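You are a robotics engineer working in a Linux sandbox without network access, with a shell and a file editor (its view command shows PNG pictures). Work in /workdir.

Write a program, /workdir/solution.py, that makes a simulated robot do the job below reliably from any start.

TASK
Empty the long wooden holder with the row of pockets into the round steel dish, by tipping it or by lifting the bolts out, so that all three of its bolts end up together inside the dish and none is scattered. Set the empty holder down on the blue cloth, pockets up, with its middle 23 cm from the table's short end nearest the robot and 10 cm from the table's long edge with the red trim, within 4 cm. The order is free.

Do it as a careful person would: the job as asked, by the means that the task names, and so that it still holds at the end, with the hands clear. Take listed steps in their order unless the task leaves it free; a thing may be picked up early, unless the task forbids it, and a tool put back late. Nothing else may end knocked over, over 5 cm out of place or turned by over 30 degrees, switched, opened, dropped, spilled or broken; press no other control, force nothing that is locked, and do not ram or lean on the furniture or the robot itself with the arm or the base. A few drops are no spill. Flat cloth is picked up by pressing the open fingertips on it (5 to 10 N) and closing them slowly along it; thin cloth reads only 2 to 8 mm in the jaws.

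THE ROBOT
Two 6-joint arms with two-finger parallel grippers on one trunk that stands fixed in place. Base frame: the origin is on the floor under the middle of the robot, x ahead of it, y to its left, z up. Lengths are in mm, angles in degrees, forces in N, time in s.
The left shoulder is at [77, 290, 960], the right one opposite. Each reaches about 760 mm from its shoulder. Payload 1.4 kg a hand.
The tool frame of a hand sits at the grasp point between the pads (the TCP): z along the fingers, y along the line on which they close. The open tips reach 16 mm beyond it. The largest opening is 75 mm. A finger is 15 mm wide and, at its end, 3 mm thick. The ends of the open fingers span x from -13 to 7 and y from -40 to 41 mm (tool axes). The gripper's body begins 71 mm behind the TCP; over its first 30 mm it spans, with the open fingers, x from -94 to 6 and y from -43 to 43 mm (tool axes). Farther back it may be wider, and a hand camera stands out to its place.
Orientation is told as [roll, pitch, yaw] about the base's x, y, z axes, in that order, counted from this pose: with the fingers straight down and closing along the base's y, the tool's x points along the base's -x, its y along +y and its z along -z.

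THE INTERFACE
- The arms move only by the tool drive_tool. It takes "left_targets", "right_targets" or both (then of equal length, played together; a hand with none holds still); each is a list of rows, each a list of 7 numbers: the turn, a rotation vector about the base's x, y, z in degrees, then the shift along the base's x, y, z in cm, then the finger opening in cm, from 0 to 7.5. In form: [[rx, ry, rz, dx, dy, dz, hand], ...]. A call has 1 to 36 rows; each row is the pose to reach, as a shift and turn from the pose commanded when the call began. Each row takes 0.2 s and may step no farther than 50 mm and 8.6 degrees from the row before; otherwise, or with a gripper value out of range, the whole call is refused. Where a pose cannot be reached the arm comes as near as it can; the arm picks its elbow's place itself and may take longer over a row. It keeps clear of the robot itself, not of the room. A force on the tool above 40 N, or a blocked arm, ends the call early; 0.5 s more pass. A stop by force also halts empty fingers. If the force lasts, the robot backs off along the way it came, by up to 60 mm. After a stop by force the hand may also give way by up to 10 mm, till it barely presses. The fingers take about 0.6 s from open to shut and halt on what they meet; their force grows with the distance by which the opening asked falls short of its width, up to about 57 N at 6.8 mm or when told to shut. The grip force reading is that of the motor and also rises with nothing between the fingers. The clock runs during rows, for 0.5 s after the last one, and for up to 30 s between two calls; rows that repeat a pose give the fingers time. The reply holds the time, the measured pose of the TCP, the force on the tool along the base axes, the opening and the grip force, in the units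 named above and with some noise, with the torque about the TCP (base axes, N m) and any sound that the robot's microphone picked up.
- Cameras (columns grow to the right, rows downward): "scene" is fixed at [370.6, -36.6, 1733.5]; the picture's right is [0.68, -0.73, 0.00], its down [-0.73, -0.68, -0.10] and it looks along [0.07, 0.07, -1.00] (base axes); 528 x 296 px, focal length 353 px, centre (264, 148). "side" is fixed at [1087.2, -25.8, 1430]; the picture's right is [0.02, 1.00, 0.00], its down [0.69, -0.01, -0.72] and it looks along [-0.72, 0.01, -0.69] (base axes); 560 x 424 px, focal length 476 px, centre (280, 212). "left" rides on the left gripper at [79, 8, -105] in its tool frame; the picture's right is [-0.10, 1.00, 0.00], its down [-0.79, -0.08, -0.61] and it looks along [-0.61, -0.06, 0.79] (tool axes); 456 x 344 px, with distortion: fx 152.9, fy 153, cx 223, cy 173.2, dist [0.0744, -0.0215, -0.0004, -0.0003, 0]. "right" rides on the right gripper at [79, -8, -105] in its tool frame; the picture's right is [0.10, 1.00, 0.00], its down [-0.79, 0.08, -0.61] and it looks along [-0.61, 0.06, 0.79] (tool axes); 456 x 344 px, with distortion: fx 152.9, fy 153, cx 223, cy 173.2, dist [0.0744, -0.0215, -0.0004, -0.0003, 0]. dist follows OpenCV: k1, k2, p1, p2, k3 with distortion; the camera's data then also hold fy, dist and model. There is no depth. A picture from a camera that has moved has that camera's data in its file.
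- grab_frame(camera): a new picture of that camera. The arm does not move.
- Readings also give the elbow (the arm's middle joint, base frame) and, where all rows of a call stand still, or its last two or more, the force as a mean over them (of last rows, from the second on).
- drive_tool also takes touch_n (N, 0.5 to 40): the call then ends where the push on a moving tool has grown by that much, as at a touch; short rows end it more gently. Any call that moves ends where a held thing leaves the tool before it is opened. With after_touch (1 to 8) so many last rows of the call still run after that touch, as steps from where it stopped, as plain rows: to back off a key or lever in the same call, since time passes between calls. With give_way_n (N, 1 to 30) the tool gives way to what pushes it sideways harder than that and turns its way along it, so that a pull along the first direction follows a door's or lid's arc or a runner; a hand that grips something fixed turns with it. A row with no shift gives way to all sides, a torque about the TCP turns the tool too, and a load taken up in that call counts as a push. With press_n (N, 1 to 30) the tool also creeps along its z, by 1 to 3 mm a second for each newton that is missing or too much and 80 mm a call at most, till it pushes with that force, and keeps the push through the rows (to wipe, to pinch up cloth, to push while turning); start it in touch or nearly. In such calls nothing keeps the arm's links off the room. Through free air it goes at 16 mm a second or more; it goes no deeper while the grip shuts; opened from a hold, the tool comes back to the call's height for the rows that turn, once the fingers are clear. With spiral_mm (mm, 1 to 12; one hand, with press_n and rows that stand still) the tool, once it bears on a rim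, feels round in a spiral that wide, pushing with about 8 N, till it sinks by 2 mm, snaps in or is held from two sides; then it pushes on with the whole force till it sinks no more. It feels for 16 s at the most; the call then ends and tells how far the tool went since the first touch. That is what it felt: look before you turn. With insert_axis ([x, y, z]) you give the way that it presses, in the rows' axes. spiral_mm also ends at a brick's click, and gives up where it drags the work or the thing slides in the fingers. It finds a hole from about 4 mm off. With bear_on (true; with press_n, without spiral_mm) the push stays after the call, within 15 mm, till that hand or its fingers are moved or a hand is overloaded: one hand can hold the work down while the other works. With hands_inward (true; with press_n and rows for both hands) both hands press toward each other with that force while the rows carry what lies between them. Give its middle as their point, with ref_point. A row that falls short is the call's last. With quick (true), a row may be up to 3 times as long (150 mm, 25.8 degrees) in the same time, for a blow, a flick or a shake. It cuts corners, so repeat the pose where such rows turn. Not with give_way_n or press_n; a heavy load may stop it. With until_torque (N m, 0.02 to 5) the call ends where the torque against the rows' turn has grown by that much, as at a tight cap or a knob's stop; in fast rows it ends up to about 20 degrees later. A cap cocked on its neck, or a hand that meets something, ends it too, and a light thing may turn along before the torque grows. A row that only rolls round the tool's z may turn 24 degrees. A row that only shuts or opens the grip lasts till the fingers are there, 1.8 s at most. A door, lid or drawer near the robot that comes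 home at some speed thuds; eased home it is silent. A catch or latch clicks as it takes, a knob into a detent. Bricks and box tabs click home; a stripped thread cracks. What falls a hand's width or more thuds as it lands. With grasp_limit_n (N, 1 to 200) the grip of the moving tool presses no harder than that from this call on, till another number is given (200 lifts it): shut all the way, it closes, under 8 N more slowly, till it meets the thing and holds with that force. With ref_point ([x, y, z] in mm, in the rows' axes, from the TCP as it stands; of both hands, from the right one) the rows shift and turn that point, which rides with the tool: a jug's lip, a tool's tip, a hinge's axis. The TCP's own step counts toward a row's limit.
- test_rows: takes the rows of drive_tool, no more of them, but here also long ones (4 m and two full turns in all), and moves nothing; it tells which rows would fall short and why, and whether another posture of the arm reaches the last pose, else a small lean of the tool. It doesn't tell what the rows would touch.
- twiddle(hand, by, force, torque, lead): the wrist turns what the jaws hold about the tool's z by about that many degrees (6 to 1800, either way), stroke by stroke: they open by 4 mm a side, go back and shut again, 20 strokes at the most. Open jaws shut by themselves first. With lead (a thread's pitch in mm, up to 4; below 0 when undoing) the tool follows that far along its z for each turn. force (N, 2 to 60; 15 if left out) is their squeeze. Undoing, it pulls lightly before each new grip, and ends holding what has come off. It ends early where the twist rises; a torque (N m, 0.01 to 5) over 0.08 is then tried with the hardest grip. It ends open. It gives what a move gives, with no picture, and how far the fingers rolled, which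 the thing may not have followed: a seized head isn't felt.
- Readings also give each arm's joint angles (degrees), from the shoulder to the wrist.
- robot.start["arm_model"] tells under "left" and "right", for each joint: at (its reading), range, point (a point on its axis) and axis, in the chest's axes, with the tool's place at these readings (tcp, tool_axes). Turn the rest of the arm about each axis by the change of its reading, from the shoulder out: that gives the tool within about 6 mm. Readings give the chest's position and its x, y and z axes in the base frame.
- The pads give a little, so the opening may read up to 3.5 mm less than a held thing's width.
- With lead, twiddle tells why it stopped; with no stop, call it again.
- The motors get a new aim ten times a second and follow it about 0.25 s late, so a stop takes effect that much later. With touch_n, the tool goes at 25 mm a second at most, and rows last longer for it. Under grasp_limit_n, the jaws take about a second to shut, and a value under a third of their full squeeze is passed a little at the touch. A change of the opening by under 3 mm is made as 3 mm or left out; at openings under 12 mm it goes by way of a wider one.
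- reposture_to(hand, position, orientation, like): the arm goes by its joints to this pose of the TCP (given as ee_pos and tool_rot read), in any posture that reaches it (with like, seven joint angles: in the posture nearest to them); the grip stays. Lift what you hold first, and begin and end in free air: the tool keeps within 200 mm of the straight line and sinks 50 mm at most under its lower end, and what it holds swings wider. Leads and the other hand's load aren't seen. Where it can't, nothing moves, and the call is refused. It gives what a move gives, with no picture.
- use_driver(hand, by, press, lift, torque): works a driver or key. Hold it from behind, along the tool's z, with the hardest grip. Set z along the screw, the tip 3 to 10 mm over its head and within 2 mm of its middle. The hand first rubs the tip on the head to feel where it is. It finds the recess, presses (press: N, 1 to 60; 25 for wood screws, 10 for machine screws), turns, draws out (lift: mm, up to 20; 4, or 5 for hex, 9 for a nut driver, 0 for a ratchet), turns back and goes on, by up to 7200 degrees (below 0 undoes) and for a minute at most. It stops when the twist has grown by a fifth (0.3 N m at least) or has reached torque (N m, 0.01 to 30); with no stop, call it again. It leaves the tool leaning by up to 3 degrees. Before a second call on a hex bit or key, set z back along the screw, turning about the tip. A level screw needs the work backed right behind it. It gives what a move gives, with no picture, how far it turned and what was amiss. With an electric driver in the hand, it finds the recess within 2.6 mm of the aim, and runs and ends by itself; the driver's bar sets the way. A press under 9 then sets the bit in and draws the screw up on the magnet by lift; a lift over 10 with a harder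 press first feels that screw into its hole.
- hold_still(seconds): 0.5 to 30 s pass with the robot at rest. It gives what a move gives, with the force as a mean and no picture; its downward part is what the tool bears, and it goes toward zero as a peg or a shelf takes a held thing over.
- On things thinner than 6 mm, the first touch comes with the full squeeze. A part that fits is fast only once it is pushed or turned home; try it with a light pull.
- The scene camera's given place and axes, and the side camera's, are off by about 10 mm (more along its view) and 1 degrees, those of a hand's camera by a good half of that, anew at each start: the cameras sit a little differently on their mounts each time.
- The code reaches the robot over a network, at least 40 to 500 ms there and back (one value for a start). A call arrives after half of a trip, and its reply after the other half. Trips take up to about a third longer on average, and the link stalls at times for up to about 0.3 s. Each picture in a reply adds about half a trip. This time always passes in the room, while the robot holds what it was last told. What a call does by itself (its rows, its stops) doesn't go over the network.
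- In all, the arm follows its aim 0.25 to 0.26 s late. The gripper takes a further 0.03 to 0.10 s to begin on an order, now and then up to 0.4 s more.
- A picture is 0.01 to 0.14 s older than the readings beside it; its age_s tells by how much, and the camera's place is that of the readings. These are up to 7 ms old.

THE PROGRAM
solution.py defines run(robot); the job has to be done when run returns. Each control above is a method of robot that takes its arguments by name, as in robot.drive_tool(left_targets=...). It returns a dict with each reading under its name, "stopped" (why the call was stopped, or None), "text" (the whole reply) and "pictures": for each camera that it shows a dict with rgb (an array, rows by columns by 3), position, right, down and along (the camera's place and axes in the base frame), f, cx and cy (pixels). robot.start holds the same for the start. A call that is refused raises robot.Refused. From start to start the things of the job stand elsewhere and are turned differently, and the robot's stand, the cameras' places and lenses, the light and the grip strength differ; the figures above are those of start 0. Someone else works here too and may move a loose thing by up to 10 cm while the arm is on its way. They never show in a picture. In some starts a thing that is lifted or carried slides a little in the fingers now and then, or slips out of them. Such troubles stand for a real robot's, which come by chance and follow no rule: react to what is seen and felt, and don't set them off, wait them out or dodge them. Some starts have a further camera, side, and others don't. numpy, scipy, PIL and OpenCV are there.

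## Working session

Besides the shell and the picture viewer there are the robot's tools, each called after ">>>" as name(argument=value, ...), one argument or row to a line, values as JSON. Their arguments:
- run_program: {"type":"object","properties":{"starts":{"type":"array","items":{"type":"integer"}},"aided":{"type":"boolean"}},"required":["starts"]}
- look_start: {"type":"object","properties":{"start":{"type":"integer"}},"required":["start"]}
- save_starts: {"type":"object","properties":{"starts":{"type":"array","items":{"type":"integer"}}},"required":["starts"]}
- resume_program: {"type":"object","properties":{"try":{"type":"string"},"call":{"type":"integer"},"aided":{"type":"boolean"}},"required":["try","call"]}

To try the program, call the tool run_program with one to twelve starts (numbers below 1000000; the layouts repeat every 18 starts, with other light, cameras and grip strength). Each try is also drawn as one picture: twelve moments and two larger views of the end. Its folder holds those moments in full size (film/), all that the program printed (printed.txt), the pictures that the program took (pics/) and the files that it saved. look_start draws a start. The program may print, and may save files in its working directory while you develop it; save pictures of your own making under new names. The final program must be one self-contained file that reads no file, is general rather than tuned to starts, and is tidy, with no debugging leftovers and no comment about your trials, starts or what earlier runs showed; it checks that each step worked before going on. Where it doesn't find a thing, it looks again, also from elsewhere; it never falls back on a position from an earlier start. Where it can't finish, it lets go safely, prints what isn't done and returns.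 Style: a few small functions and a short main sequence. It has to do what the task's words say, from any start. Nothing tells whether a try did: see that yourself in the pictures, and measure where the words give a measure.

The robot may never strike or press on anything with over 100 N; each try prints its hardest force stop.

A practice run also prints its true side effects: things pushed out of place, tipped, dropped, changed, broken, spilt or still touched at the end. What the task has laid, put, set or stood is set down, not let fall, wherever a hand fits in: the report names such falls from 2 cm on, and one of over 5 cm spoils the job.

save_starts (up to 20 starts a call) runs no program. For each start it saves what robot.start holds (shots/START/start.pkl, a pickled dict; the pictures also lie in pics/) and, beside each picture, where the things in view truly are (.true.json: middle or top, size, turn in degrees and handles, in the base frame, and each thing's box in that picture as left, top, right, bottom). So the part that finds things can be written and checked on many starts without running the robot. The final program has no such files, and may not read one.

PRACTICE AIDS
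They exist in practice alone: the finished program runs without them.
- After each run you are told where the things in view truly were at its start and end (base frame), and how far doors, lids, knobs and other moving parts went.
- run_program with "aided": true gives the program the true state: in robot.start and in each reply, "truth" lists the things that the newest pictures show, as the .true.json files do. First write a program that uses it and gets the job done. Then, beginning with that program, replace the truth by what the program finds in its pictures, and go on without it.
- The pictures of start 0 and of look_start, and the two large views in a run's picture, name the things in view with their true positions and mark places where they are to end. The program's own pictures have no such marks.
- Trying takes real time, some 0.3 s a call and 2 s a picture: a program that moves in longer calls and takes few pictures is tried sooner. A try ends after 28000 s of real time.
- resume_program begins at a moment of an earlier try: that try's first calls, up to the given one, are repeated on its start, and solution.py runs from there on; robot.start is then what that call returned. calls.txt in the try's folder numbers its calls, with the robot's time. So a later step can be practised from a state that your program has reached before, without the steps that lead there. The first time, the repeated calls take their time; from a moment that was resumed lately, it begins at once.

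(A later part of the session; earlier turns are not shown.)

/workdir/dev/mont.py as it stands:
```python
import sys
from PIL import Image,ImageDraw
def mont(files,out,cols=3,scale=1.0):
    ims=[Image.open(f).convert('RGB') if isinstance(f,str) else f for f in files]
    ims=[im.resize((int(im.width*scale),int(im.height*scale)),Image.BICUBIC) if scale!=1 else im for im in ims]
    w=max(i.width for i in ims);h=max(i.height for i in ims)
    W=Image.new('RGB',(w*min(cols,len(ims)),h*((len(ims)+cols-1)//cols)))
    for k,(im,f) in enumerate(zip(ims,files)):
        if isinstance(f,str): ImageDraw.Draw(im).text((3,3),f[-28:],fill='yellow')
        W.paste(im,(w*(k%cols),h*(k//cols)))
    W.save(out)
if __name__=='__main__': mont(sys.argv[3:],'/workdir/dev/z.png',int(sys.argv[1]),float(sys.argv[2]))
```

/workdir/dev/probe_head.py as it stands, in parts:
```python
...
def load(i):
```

>>> run_program(
  starts=[2,13],
  aided=true,
)

```text
start 2: the program crashed; ended at 0 s after 0 calls; force stops 0; side effects: none; picture: runs/004_start2/film.png
truly, at the start (base frame, mm): cone bolt middle [468.0, 51.0, 804.0], turned -92.0 degrees; steel parts dish middle [600.0, -108.0, 781.0], turned -90.0 degrees; cone bolt middle [466.0, 1.0, 804.0], turned -72.0 degrees; sleeved bolt middle [464.0, -49.0, 804.0], turned -52.0 degrees; pocket block middle [463.0, -74.0, 772.0], turned -92.0 degrees; left end of the cloth top [450.0, 70.0, 760.0], turned -90.0 degrees; key bunch middle [337.0, -278.0, 767.0], turned -90.0 degrees; black-headed key middle [391.0, -276.0, 763.0], turned to 0.0 degrees (shut 0.0, open 50.0); steel key middle [373.0, -296.0, 766.0], turned to -0.0 degrees (shut 0.0, open 50.0); flat washer middle [367.0, -421.0, 761.0], turned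 153.0 degrees; expansion sleeve middle [455.0, -406.0, 766.0], turned 127.0 degrees; flat washer middle [386.0, -436.0, 761.0], turned 74.0 degrees; expansion sleeve middle [499.0, -387.0, 766.0], turned 165.0 degrees; flat washer middle [429.0, -429.0, 764.0], turned -26.0 degrees; flat washer middle [417.0, -442.0, 769.0], turned -158.0 degrees; flat washer middle [395.0, -447.0, 766.0], turned 46.0 degrees
truly, at the end (base frame, mm): cone bolt middle [468.0, 51.0, 804.0], turned -92.0 degrees; steel parts dish middle [600.0, -108.0, 781.0], turned -90.0 degrees; cone bolt middle [466.0, 1.0, 804.0], turned -72.0 degrees; sleeved bolt middle [464.0, -49.0, 804.0], turned -52.0 degrees; pocket block middle [463.0, -74.0, 772.0], turned -92.0 degrees; left end of the cloth top [450.0, 70.0, 760.0], turned -90.0 degrees; key bunch middle [337.0, -278.0, 767.0], turned -90.0 degrees; black-headed key middle [391.0, -276.0, 763.0], turned to 0.0 degrees (shut 0.0, open 50.0); steel key middle [373.0, -296.0, 766.0], turned to -0.0 degrees (shut 0.0, open 50.0); flat washer middle [367.0, -421.0, 761.0], turned 153.0 degrees; expansion sleeve middle [455.0, -406.0, 766.0], turned 127.0 degrees; flat washer middle [386.0, -436.0, 761.0], turned 74.0 degrees; expansion sleeve middle [499.0, -387.0, 766.0], turned 165.0 degrees; flat washer middle [429.0, -429.0, 764.0], turned -26.0 degrees; flat washer middle [417.0, -442.0, 769.0], turned -158.0 degrees; flat washer middle [395.0, -447.0, 766.0], turned 46.0 degrees
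truly, parts that move: black-headed key turns from 0 (shut) to 50 (open) degrees: 0 at the start, 0 to 0 on the way, 0 at the end; steel key turns from 0 (shut) to 50 (open) degrees: -0 at the start, -0 to -0 on the way, -0 at the end
Traceback (most recent call last):
  File "solution.py", line 32
    LOG=[];PICS=[]
    ^^^
IndentationError: expected an indented block after function definition on line 31

start 13: the program crashed; ended at 0 s after 0 calls; force stops 0; side effects: none; picture: runs/004_start13/film.png
truly, at the start (base frame, mm): cone bolt middle [544.0, -21.0, 804.0], turned -45.0 degrees; steel parts dish middle [724.0, -17.0, 781.0], turned -45.0 degrees; cone bolt middle [579.0, -56.0, 804.0], turned -25.0 degrees; sleeved bolt middle [614.0, -91.0, 804.0], turned -5.0 degrees; pocket block middle [632.0, -109.0, 772.0], turned -45.0 degrees; left end of the cloth top [516.0, -21.0, 760.0], turned -45.0 degrees
truly, at the end (base frame, mm): cone bolt middle [544.0, -21.0, 804.0], turned -45.0 degrees; steel parts dish middle [724.0, -17.0, 781.0], turned -45.0 degrees; cone bolt middle [579.0, -56.0, 804.0], turned -25.0 degrees; sleeved bolt middle [614.0, -91.0, 804.0], turned -5.0 degrees; pocket block middle [632.0, -109.0, 772.0], turned -45.0 degrees; left end of the cloth top [516.0, -21.0, 760.0], turned -45.0 degrees
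Traceback (most recent call last):
  File "solution.py", line 32
    LOG=[];PICS=[]
    ^^^
IndentationError: expected an indented block after function definition on line 31
```

```bash
cd /workdir; sed -i '/^def load(i):$/d' solution.py dev/probe_head.py; sed -i 's/^LOG=\[\];PICS=\[\]/LOG=[];PICS=[]\nimport builtins\n_f=open("log.txt","w")\ndef print(*a): builtins.print(*a,file=_f,flush=True)/' solution.py; python3 -m py_compile solution.py && cp solution.py dev/probe2.py
```

```text
(no output)
```

>>> run_program(
  starts=[7,13],
  aided=true,
)

```text
start 7: the program ran to its end; ended at 84 s after 46 calls; force stops 0; side effects: none; picture: runs/005_start7/film.png
truly, at the start (base frame, mm): cone bolt middle [448.0, 75.0, 804.0], turned -45.0 degrees; steel parts dish middle [713.0, 12.0, 781.0], turned 36.0 degrees; cone bolt middle [484.0, 40.0, 804.0], turned -25.0 degrees; sleeved bolt middle [519.0, 4.0, 804.0], turned -5.0 degrees; pocket block middle [537.0, -13.0, 772.0], turned -45.0 degrees; left end of the cloth top [552.0, -56.0, 760.0], turned -45.0 degrees
truly, at the end (base frame, mm): cone bolt middle [448.0, 75.0, 804.0], turned -45.0 degrees; steel parts dish middle [713.0, 12.0, 781.0], turned 36.0 degrees; cone bolt middle [484.0, 40.0, 804.0], turned -25.0 degrees; sleeved bolt middle [519.0, 4.0, 804.0], turned -5.0 degrees; pocket block middle [537.0, -13.0, 772.0], turned -45.0 degrees; left end of the cloth top [552.0, -56.0, 760.0], turned -45.0 degrees
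truly, parts that move: digital scale tare button slides from 0 (shut) to 2 (open) mm: -0 at the start, -0 to -0 on the way, -0 at the end; black-headed key turns from 0 (shut) to 50 (open) degrees: 0 at the start, 0 to 0 on the way, 0 at the end

start 13: the program ran to its end; ended at 82 s after 42 calls; force stops 0; side effects: none; picture: runs/005_start13/film.png
truly, at the start (base frame, mm): cone bolt middle [544.0, -21.0, 804.0], turned -45.0 degrees; steel parts dish middle [724.0, -17.0, 781.0], turned -45.0 degrees; cone bolt middle [579.0, -56.0, 804.0], turned -25.0 degrees; sleeved bolt middle [614.0, -91.0, 804.0], turned -5.0 degrees; pocket block middle [632.0, -109.0, 772.0], turned -45.0 degrees; left end of the cloth top [516.0, -21.0, 760.0], turned -45.0 degrees
truly, at the end (base frame, mm): cone bolt middle [544.0, -21.0, 804.0], turned -45.0 degrees; steel parts dish middle [724.0, -17.0, 781.0], turned -45.0 degrees; cone bolt middle [579.0, -56.0, 804.0], turned -25.0 degrees; sleeved bolt middle [614.0, -91.0, 804.0], turned -5.0 degrees; pocket block middle [632.0, -109.0, 772.0], turned -45.0 degrees; left end of the cloth top [516.0, -21.0, 760.0], turned -45.0 degrees
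truly, parts that move: digital scale tare button slides from 0 (shut) to 2 (open) mm: -0 at the start, -0 to -0 on the way, -0 at the end; black-headed key turns from 0 (shut) to 50 (open) degrees: 0 at the start, 0 to 0 on the way, 0 at the end; steel key turns from 0 (shut) to 50 (open) degrees: -0 at the start, -0 to -0 on the way, -0 at the end
```

```bash
cd /workdir; python3 - <<'E'
import pickle,numpy as np
np.set_printoptions(suppress=True,linewidth=200,precision=1)
for st in (7,13):
    L,P,T=pickle.load(open(f'runs/005_start{st}/log.pkl','rb'))
    for h in ('left','right'):
        l=[x for x in L if x['h']==h]
        dq=np.array([x['qc']-x['q0'] for x in l]); lag=np.array([x['qm']-x['qc'] for x in l])
        print(st,h)
        for j in range(6):
            a=lag[dq[:,j]>1.5,j];b=lag[dq[:,j]<-1.5,j]
            print('  j',j,'+: %.2f sd %.2f'%(a.mean(),a.std()),' -: %.2f sd %.2f'%(b.mean(),b.std()),len(a),len(b))
E
head -26 runs/005_start7/log.txt | cut -c1-190
```

```text
7 left
  j 0 +: -0.23 sd 0.12  -: 0.06 sd 0.11 2 5
  j 1 +: -0.71 sd 0.33  -: 0.81 sd 0.30 6 6
  j 2 +: -0.08 sd 0.30  -: 0.53 sd 0.68 6 6
  j 3 +: -0.01 sd 0.33  -: 0.28 sd 0.52 5 6
  j 4 +: -0.49 sd 0.00  -: 0.29 sd 0.11 3 5
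  j 5 +: -0.35 sd 0.10  -: 0.14 sd 0.15 6 4
7 right
  j 0 +: -0.12 sd 0.00  -: 0.05 sd 0.25 1 2
  j 1 +: -0.92 sd 0.25  -: 0.74 sd 0.08 3 4
  j 2 +: -0.49 sd 0.22  -: 0.68 sd 0.46 3 2
  j 3 +: -0.20 sd 0.00  -: 0.61 sd 0.21 1 2
  j 4 +: 0.10 sd 0.00  -: 0.02 sd 0.00 1 1
  j 5 +: -0.37 sd 0.00  -: 0.30 sd 0.20 1 2
13 left
  j 0 +: -0.10 sd 0.00  -: 0.13 sd 0.11 1 4
  j 1 +: -0.80 sd 0.42  -: 0.73 sd 0.21 4 6
  j 2 +: -0.13 sd 0.43  -: 0.53 sd 0.84 6 4
  j 3 +: -0.36 sd 0.23  -: 0.55 sd 0.35 3 5
  j 4 +: -0.31 sd 0.05  -: 0.37 sd 0.13 3 5
  j 5 +: -0.34 sd 0.16  -: 0.32 sd 0.06 4 5
13 right
  j 0 +: -0.08 sd 0.00  -: 0.05 sd 0.05 1 2
  j 1 +: -0.94 sd 0.06  -: 0.56 sd 0.30 3 4
  j 2 +: -0.34 sd 0.12  -: 0.91 sd 0.09 3 2
  j 3 +: -0.60 sd 0.00  -: 0.45 sd 0.05 1 2
  j 4 +: -0.40 sd 0.00  -: -0.07 sd 0.00 1 1
  j 5 +: -0.17 sd 0.00  -: 0.20 sd 0.10 1 2
l park t=2.9 n=10 dq [-12.1  -5.    3.6  -8.3  -0.2  32.8] lag [ 0.2  0.5 -0.3  0.2  0.1 -0.3] err [ 1.  -0.2 -1. ] fk [-0.2  0.3  0.2] [3.2, 2.4, 1.5] None
r park t=7.2 n=17 dq [-76.4 -16.3  17.2 -10.8  -0.3 -31.2] lag [-0.2  0.6 -0.6  0.4  0.3  0.1] err [-0.9 -2.  -0.3] fk [0.4 0.  0.3] [3.4, -1.4, 1.2] None
l via t=12.2 n=18 dq [ 76.   0.   0.   0.   0. -14.] lag [-0.4  0.2 -0.2  0.1 -0.3 -0.1] err [ 0.9  0.6 -0.1] fk [-0.1 -0.1  0. ] [-2.7, 3.0, -1.7] None
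l over t=15.1 n=10 dq [  0.   48.9 -47.3   3.6  -1.2   0. ] lag [ 0.  -0.5  0.1 -0.2  0.2  0. ] err [0.7 0.4 3.4] fk [-0.  -0.5 -0.3] [-6.4, 4.8, -2.1] None
l wig t=16.6 n=1 dq [-2.   2.   0.5  0.5 -2.  -1. ] lag [ 0.  -0.5 -0.5  0.4  0.2  0.1] err [ 0.8 -0.7  5.7] fk [-0.   0.4  0. ] [-4.7, 3.5, 0.7] None
l wig t=17.9 n=2 dq [ 1.5 -1.5 -2.5 -2.5  4.   2. ] lag [-0.2  1.  -0.5  0.7 -0.5 -0.5] err [-1.5  1.3 -5.3] fk [-0.3 -0.1 -0.4] [-1.3, 2.7, -2.6] None
l wig t=19.0 n=1 dq [ 1.  -1.5  0.   2.5 -3.  -2. ] lag [-0.2  1.4 -0.7  0.4  0.1  0.1] err [ 0.4  1.4 -7.6] fk [-0.   0.1 -0.2] [1.7, -1.3, -1.3] None
l wig t=20.1 n=1 dq [ 0.   0.5  3.  -1.5  0.5  3. ] lag [-0.1  0.5  0.2 -0.1 -0.1 -0.3] err [-0.8  0.9 -4.9] fk [0.  0.1 0.1] [3.0, -0.8, 0.2] None
l wig t=21.5 n=1 dq [ 1.5  1.  -3.   1.5  0.   0. ] lag [-0.4 -0.4  0.2 -0.2 -0.1 -0.2] err [1.7 1.8 2.5] fk [-0.   0.3 -0.5] [-2.2, 1.4, -0.8] None
l wig t=22.8 n=2 dq [-3.   1.5  1.  -1.5 -1.5  0. ] lag [ 0.1 -0.5 -0.3  0.2  0.4 -0.1] err [ 0.7 -0.6  5.1] fk [ 0.   0.4 -0.1] [6.7, -4.2, 2.3] None
l wig t=24.2 n=2 dq [ 0.  -2.5  2.   2.   4.  -4. ] lag [ 0.   0.9 -0.3  0.2 -0.5  0.2] err [-1.8 -1.5 -5.4] fk [ 0.1  0.2 -0.2] [-3.4, 2.7, -2.0] None
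l wig t=25.5 n=2 dq [ 0.   1.5  1.  -2.  -4.   4. ] lag [ 0.1 -0.5 -0.7  0.8  0.4 -0.3] err [0.1 0.5 6.4] fk [ 0.  -0.2  0.3] [-1.8, 0.9, 1.1] None
l  t=27.5 n=1 dq [0. 0. 0. 0. 0. 0.] lag [ 0.  -0.4 -0.7  0.8  0.3 -0.1] err [ 0.1 -0.   6.2] fk [ 0.1  0.6 -0.2] [-3.0, 1.6, 0.4] None
l  t=29.9 n=1 dq [0. 0. 0. 0. 0. 0.] lag [ 0.1 -0.3 -0.7  0.8  0.3 -0.1] err [-0.1 -0.2  5.5] fk [-0.2  0.2 -0.3] [-3.5, 1.9, 0.0] None
l  t=31.9 n=1 dq [0. 0. 0. 0. 0. 0.] lag [ 0.  -0.3 -0.7  0.8  0.  -0.1] err [-0.2 -0.4  5.4] fk [-0.2  0.3 -0.2] [-3.2, 1.8, 0.0] None
l over t=34.1 n=4 dq [  2.    9.6 -15.   -1.5   1.   -0.9] lag [-0.1 -1.2  1.   0.3 -0.3  0.2] err [-2.9  1.2  5.7] fk [0.1 0.3 0. ] [-0.9, 0.2, 1.2] None
l over t=36.3 n=4 dq [  0.7   8.1 -16.3  -6.6  -2.9   1.7] lag [-0.3 -0.7  1.7 -0.8  0.3 -0.2] err [ 1.3  3.9 -1.6] fk [0.1 0.4 0.1] [4.0, -1.7, 0.0] None
l up t=39.0 n=7 dq [  0. -15.   0.   0.   0.   0.] lag [-0.   1.4 -1.5  0.9  0.1  0.1] err [ 1.   0.1 -6.3] fk [-0.2  0.1 -0.1] [6.7, -4.6, 1.8] None
l via t=43.1 n=16 dq [ -4.  -15.3  40.  -45.    8.6 -75.4] lag [-0.   0.8  0.   0.3 -0.5  0.3] err [  0.2  -2.3 -10.1] fk [ 0.1  0.6 -0.2] [-0.6, -0.4, -0.9] None
l dish t=45.6 n=8 dq [ 0. 15.  0.  0.  0.  0.] lag [ 0.1 -0.3 -0.5  0.3  0.   0. ] err [ 0.6 -2.1  5.6] fk [0.2 0.5 0.2] [-1.0, 1.2, 0.6] None
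l dish2 t=47.5 n=2 dq [-0.2  8.5 -6.7 -1.8 -0.1 -0.1] lag [ 0.2 -1.1  0.7  0.4  0.1  0.1] err [-2.7  0.1  5.5] fk [ 0.1 -0.5  0.4] [-0.8, -1.0, 0.4] None
l up t=50.5 n=9 dq [  0.2 -23.5   6.7   1.8   0.1   0.1] lag [-0.   0.6  0.3 -0.5 -0.1  0. ] err [ 1.2 -1.2 -7.8] fk [0.1 0.2 0.5] [6.5, -3.2, 0.5] None
l back t=55.4 n=20 dq [  0.  -37.3  36.7  50.5  -3.4  86.6] lag [-0.2  0.6 -0.5  0.   0.4 -0.5] err [ 3.6  1.1 -0.4] fk [-0.4 -0.  -0. ] [2.0, -2.3, 1.5] None
l park t=59.3 n=15 dq [-73.6   0.    0.    0.    0.    0. ] lag [-0.1 -0.4  0.8 -0.4  0.3 -0.1] err [-2.2 -0.4 -1.9] fk [-0.   0.2  0.2] [-0.3, -0.2, 0.5] None
none
none
```

```bash
cd /workdir; python3 - <<'E'
import pickle,sys
sys.path.insert(0,'dev')
from mont import *
ims=[]
for st in (7,13):
    L,P,T=pickle.load(open(f'runs/005_start{st}/log.pkl','rb'))
    print([(i,p['cam'],p['w']) for i,p in enumerate(P)])
    for i,p in enumerate(P):
        if (st==7 and i in (1,8,9,10,11,12,13,15)) or (st==13 and i in (1,8,9,11)): ims.append(Image.fromarray(p['pic']['rgb']).resize((456,344)))
mont(ims,'dev/z.png',4,0.9)
E
```

```text
[(0, 'scene', None), (1, 'left', 74.9), (2, 'left', 74.9), (3, 'left', 74.9), (4, 'left', 50.2), (5, 'left', 25.1), (6, 'left', 0.0), (7, 'left', 74.9), (8, 'left', 74.9), (9, 'left', 11.9), (10, 'side', None), (11, 'left', 11.9), (12, 'right', 12.2), (13, 'side', None), (14, 'right', 12.2)]
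[(0, 'scene', None), (1, 'left', 75.1), (2, 'left', 75.1), (3, 'left', 75.1), (4, 'left', 49.9), (5, 'left', 24.9), (6, 'left', 0.0), (7, 'left', 11.9), (8, 'side', None), (9, 'left', 11.9), (10, 'right', 11.6), (11, 'side', None), (12, 'right', 11.6)]
```

View /workdir/dev/z.png

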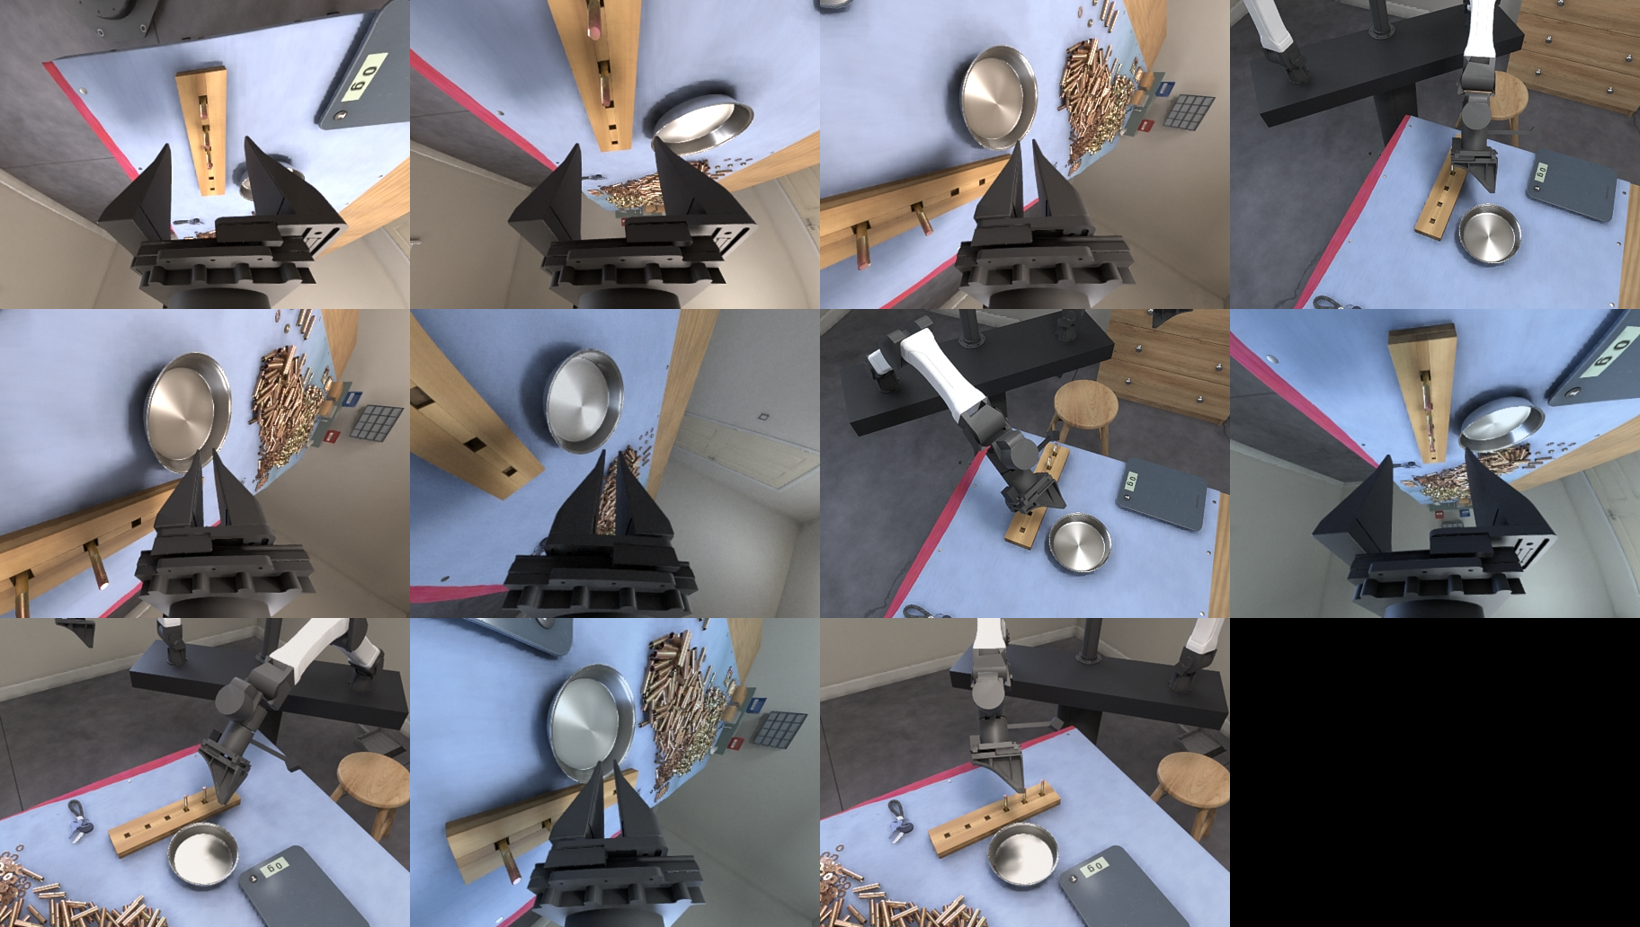

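```bash
cd /workdir; python3 - <<'E'
import pickle,sys,numpy as np
sys.path.insert(0,'dev')
from mont import *
L,P,T=pickle.load(open(f'runs/005_start7/log.pkl','rb'))
ims=[]
for i in (3,5):
    a=(np.clip((P[i]['pic']['rgb']/255.)**0.6,0,1)*255).astype(np.uint8)
    im=Image.fromarray(a).crop((100,140,400,290)).resize((1500,750),Image.BICUBIC)
    d=ImageDraw.Draw(im)
    for x in range(100,400,20): d.line(((x-100+.5)*5,0,(x-100+.5)*5,8),fill='yellow');d.text(((x-100)*5,10),str(x),fill='yellow')
    for y in range(140,290,20): d.line((0,(y-140+.5)*5,8,(y-140+.5)*5),fill='yellow');d.text((10,(y-140)*5),str(y),fill='yellow')
    ims.append(im)
mont(ims,'dev/z.png',1)
print({k:v for k,v in P[3]['pic'].items() if k!='rgb'})
E
```

```text
{'position': array([388.8, 145.3, 990.2]), 'right': array([ 0.7441,  0.6676, -0.0282]), 'down': array([ 0.5138, -0.5447,  0.6629]), 'along': array([ 0.4272, -0.5078, -0.7482]), 'f': 152.9, 'cx': 223.0, 'cy': 173.2, 'fy': 153.0, 'dist': array([ 0.0744, -0.0215, -0.0004, -0.0003,  0.    ]), 'model': 'radial', 'age_s': 0.032}
```

View /workdir/dev/z.png

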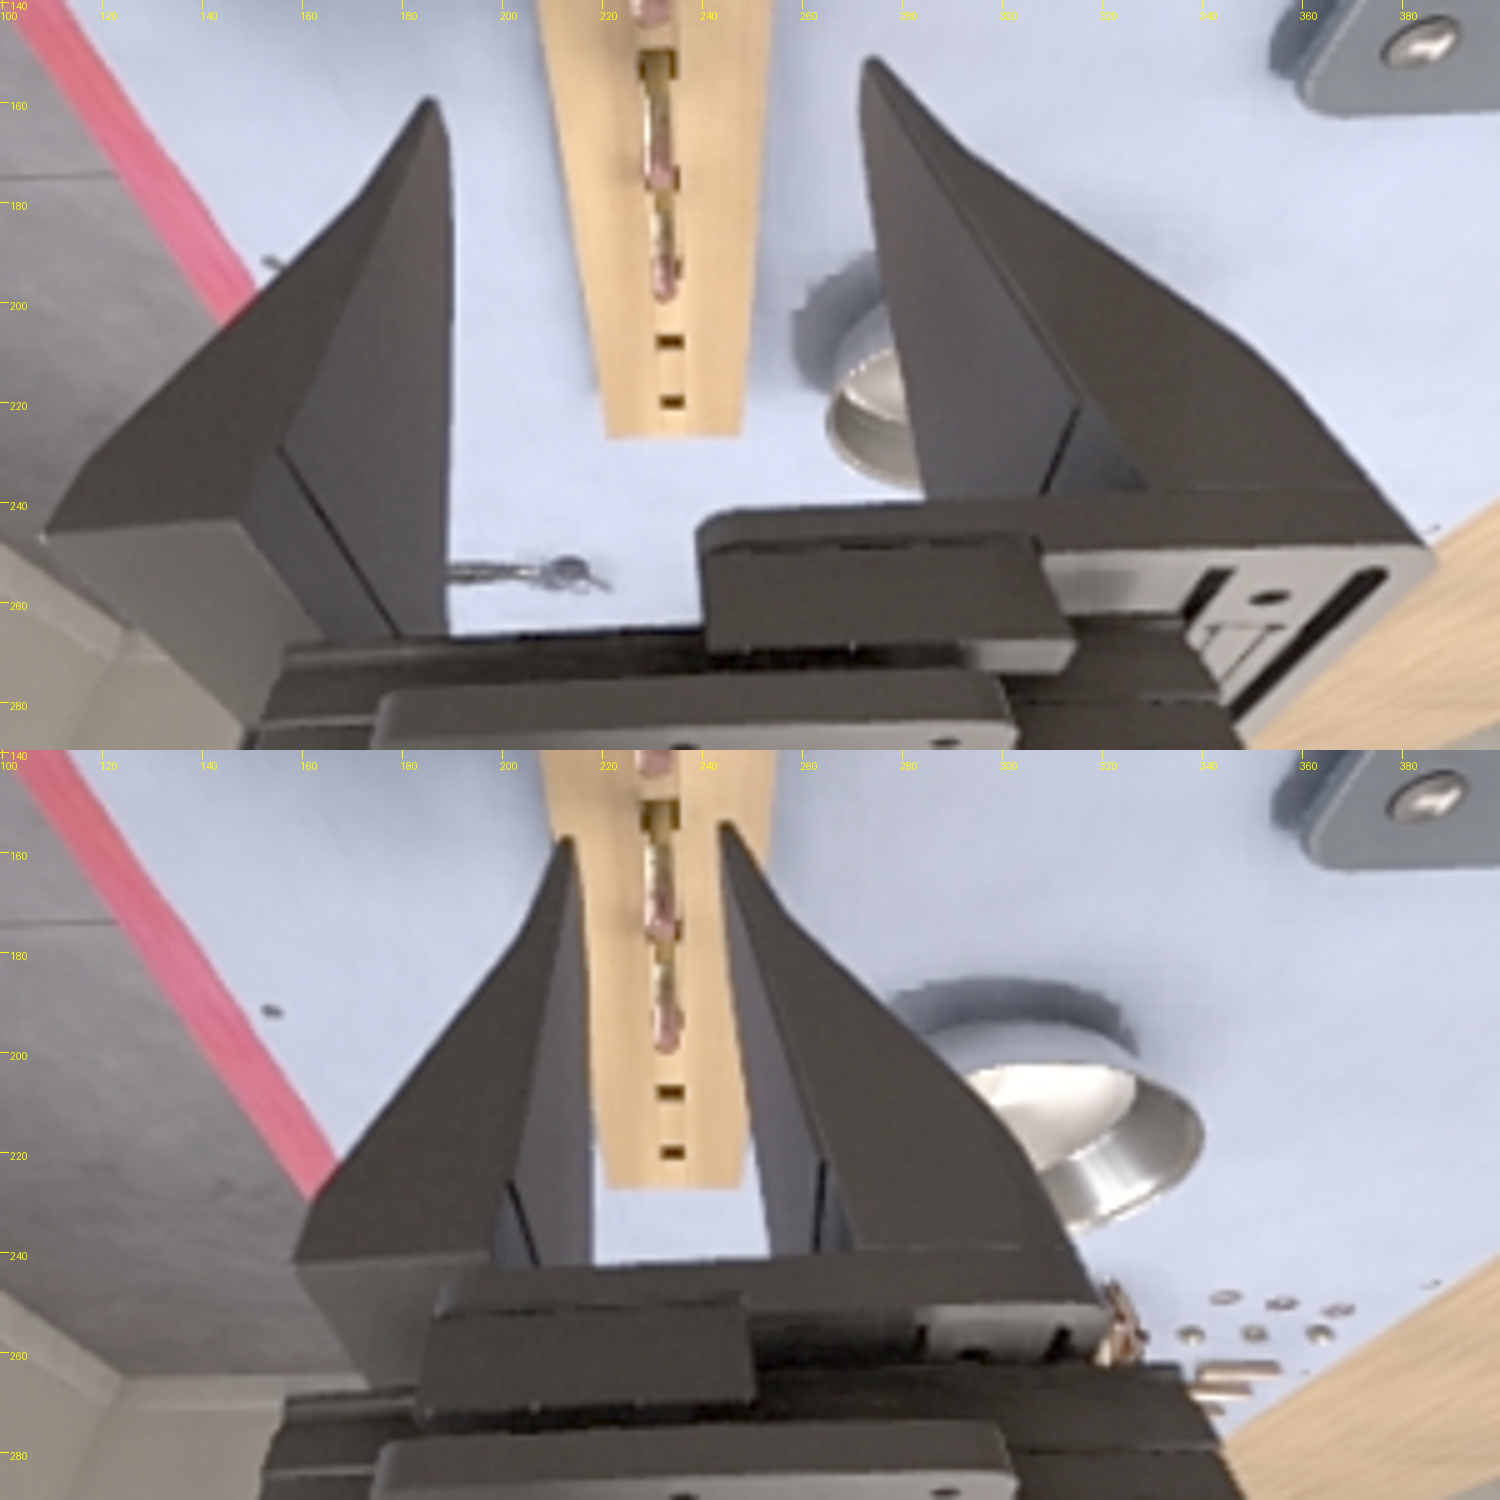

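```bash
cd /workdir; cat > dev/tri.py <<'E'
import pickle,numpy as np,cv2
np.set_printoptions(suppress=True,precision=1,linewidth=200)
L,P,T=pickle.load(open(f'/workdir/runs/005_start7/log.pkl','rb'))
p=P[3]['pic'];tp,tR=P[3]['pose']
R=np.array([p['right'],p['down'],p['along']])@tR; C=tR.T@(p['position']-tp);print(C,R.round(3))
K=np.array([[p['f'],0,p['cx']],[0,p['fy'],p['cy']],[0,0,1]])
def ray(u):
    x=cv2.undistortPoints(np.array([[u]],float),K,p['dist'])[0,0];d=R.T@np.r_[x,1];return d/np.linalg.norm(d)
for n,s,a,b in [('apex',-1,(185.2,159),(212.6,157)),('kink',-1,(171,179),(203.5,177)),('k2',-1,(117,232),(162.5,229.5)),('ob',-1,(108.2,246.5),(158,241.5)),('ib',-1,(147,243),(197.5,240)),('line',-1,(155,229),(201,226)),
  ('apex',1,(273.5,150.7),(244,153.7)),('kink',1,(292.5,169),(256.5,172)),('k2',1,(349,208),(300,213)),('top',1,(385,249),(319.5,251)),('bridge',1,(239,244),(187,247))]:
    A=np.zeros((3,3));B=np.zeros(3)
    for u,w in ((a,74.9),(b,25.1)):
        d=ray(u);M=np.eye(3)-np.outer(d,d);A+=M;B+=M@(C-[0,s*w/2,0])
    print(n,s,np.linalg.solve(A,B))
E
python3 dev/tri.py; python3 - <<'E'
import pickle,numpy as np
for i in range(18):
    s=pickle.load(open(f'/workdir/shots/{i}/start.pkl','rb'))
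    p=s['pictures']['left'];q=s['pictures']['right'];print(i,p['f'],p['cx'],p['cy'],p['dist'][:2],p['rgb'].shape,q['f'],q['cx'],'dist' in s['pictures']['scene'],'dist' in s['pictures']['side'],s['pictures']['side']['position'])
E
```

```text
[  78.7    8.1 -105.3] [[-0.1  1.  -0. ]
 [-0.8 -0.1 -0.6]
 [-0.6 -0.1  0.8]]
apex -1 [ 7.7  4.2 12.3]
kink -1 [  7.7  -1.3 -15.3]
k2 -1 [  6.8 -19.4 -57. ]
ob -1 [  7.5 -19.  -64.5]
ib -1 [  8.7   1.2 -65.4]
line -1 [  7.7   1.8 -57.3]
apex 1 [ 9.6  6.9 10.1]
kink 1 [  9.8  12.9 -17.2]
k2 1 [  6.1  30.5 -50.6]
top 1 [  8.4  29.3 -72.5]
bridge 1 [  7.2 -28.9 -67.9]
0 152.9 223.0 173.2 [ 0.0744 -0.0215] (344, 456, 3) 152.9 223.0 False False [1087.2  -25.8 1430. ]
1 152.9 223.0 173.2 [ 0.0744 -0.0215] (344, 456, 3) 152.9 223.0 False False [ 1.0519e+03 -2.0000e-01  1.4750e+03]
2 152.9 223.0 173.2 [ 0.0744 -0.0215] (344, 456, 3) 152.9 223.0 False False [1007.4 -126.9 1440.7]
3 152.9 223.0 173.2 [ 0.0744 -0.0215] (344, 456, 3) 152.9 223.0 False False [1205.6   75.2 1841. ]
4 152.9 223.0 173.2 [ 0.0744 -0.0215] (344, 456, 3) 152.9 223.0 False False [ 355.8  659.2 1450.1]
5 152.9 223.0 173.2 [ 0.0744 -0.0215] (344, 456, 3) 152.9 223.0 False False [1115.4  144.7 1454.3]
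6 152.9 223.0 173.2 [ 0.0744 -0.0215] (344, 456, 3) 152.9 223.0 False False [1474.2  -21.7 1635.9]
7 152.9 223.0 173.2 [ 0.0744 -0.0215] (344, 456, 3) 152.9 223.0 False False [ 943.5 -226.5 1595.8]
8 152.9 223.0 173.2 [ 0.0744 -0.0215] (344, 456, 3) 152.9 223.0 False False [ 969.4 -253.5 1556.3]
9 152.9 223.0 173.2 [ 0.0744 -0.0215] (344, 456, 3) 152.9 223.0 False False [1016.7  339.3 1377.1]
10 152.9 223.0 173.2 [ 0.0744 -0.0215] (344, 456, 3) 152.9 223.0 False False [1244.5  485.3 1579.3]
11 152.9 223.0 173.2 [ 0.0744 -0.0215] (344, 456, 3) 152.9 223.0 False False [ 438.3 -680.  1328.4]
12 152.9 223.0 173.2 [ 0.0744 -0.0215] (344, 456, 3) 152.9 223.0 False False [1043.1 -216.6 1426.3]
13 152.9 223.0 173.2 [ 0.0744 -0.0215] (344, 456, 3) 152.9 223.0 False False [1095.9   97.  1445.7]
14 152.9 223.0 173.2 [ 0.0744 -0.0215] (344, 456, 3) 152.9 223.0 False False [1097.2  434.8 1840.6]
15 152.9 223.0 173.2 [ 0.0744 -0.0215] (344, 456, 3) 152.9 223.0 False False [1096.    -4.6 1447.7]
16 152.9 223.0 173.2 [ 0.0744 -0.0215] (344, 456, 3) 152.9 223.0 False False [1444.7   37.  1523.3]
17 152.9 223.0 173.2 [ 0.0744 -0.0215] (344, 456, 3) 152.9 223.0 False False [1132.9  333.5 1844.2]
```

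```bash
cd /workdir; python3 - <<'E'
import pickle,sys,numpy as np,cv2
sys.path.insert(0,'dev')
from mont import *
ims=[]
def warm(rgb):
    a=cv2.GaussianBlur(rgb.astype(np.float32),(0,0),0.7)+10
    w=np.log(a[...,0]/a[...,2])
    return Image.fromarray(cv2.applyColorMap(np.clip((w+.8)/1.8*255,0,255).astype(np.uint8),cv2.COLORMAP_TURBO)[...,::-1])
for st,ii in ((7,(1,11,12)),(13,(1,9,12))):
    L,P,T=pickle.load(open(f'runs/005_start{st}/log.pkl','rb'))
    ims+=[warm(P[i]['pic']['rgb']) for i in ii]
for i in (0,5,14):
    ims.append(warm(pickle.load(open(f'shots/{i}/start.pkl','rb'))['pictures']['scene']['rgb']))
mont(ims,'dev/z.png',3,1.0)
E
```

```text
(no output)
```

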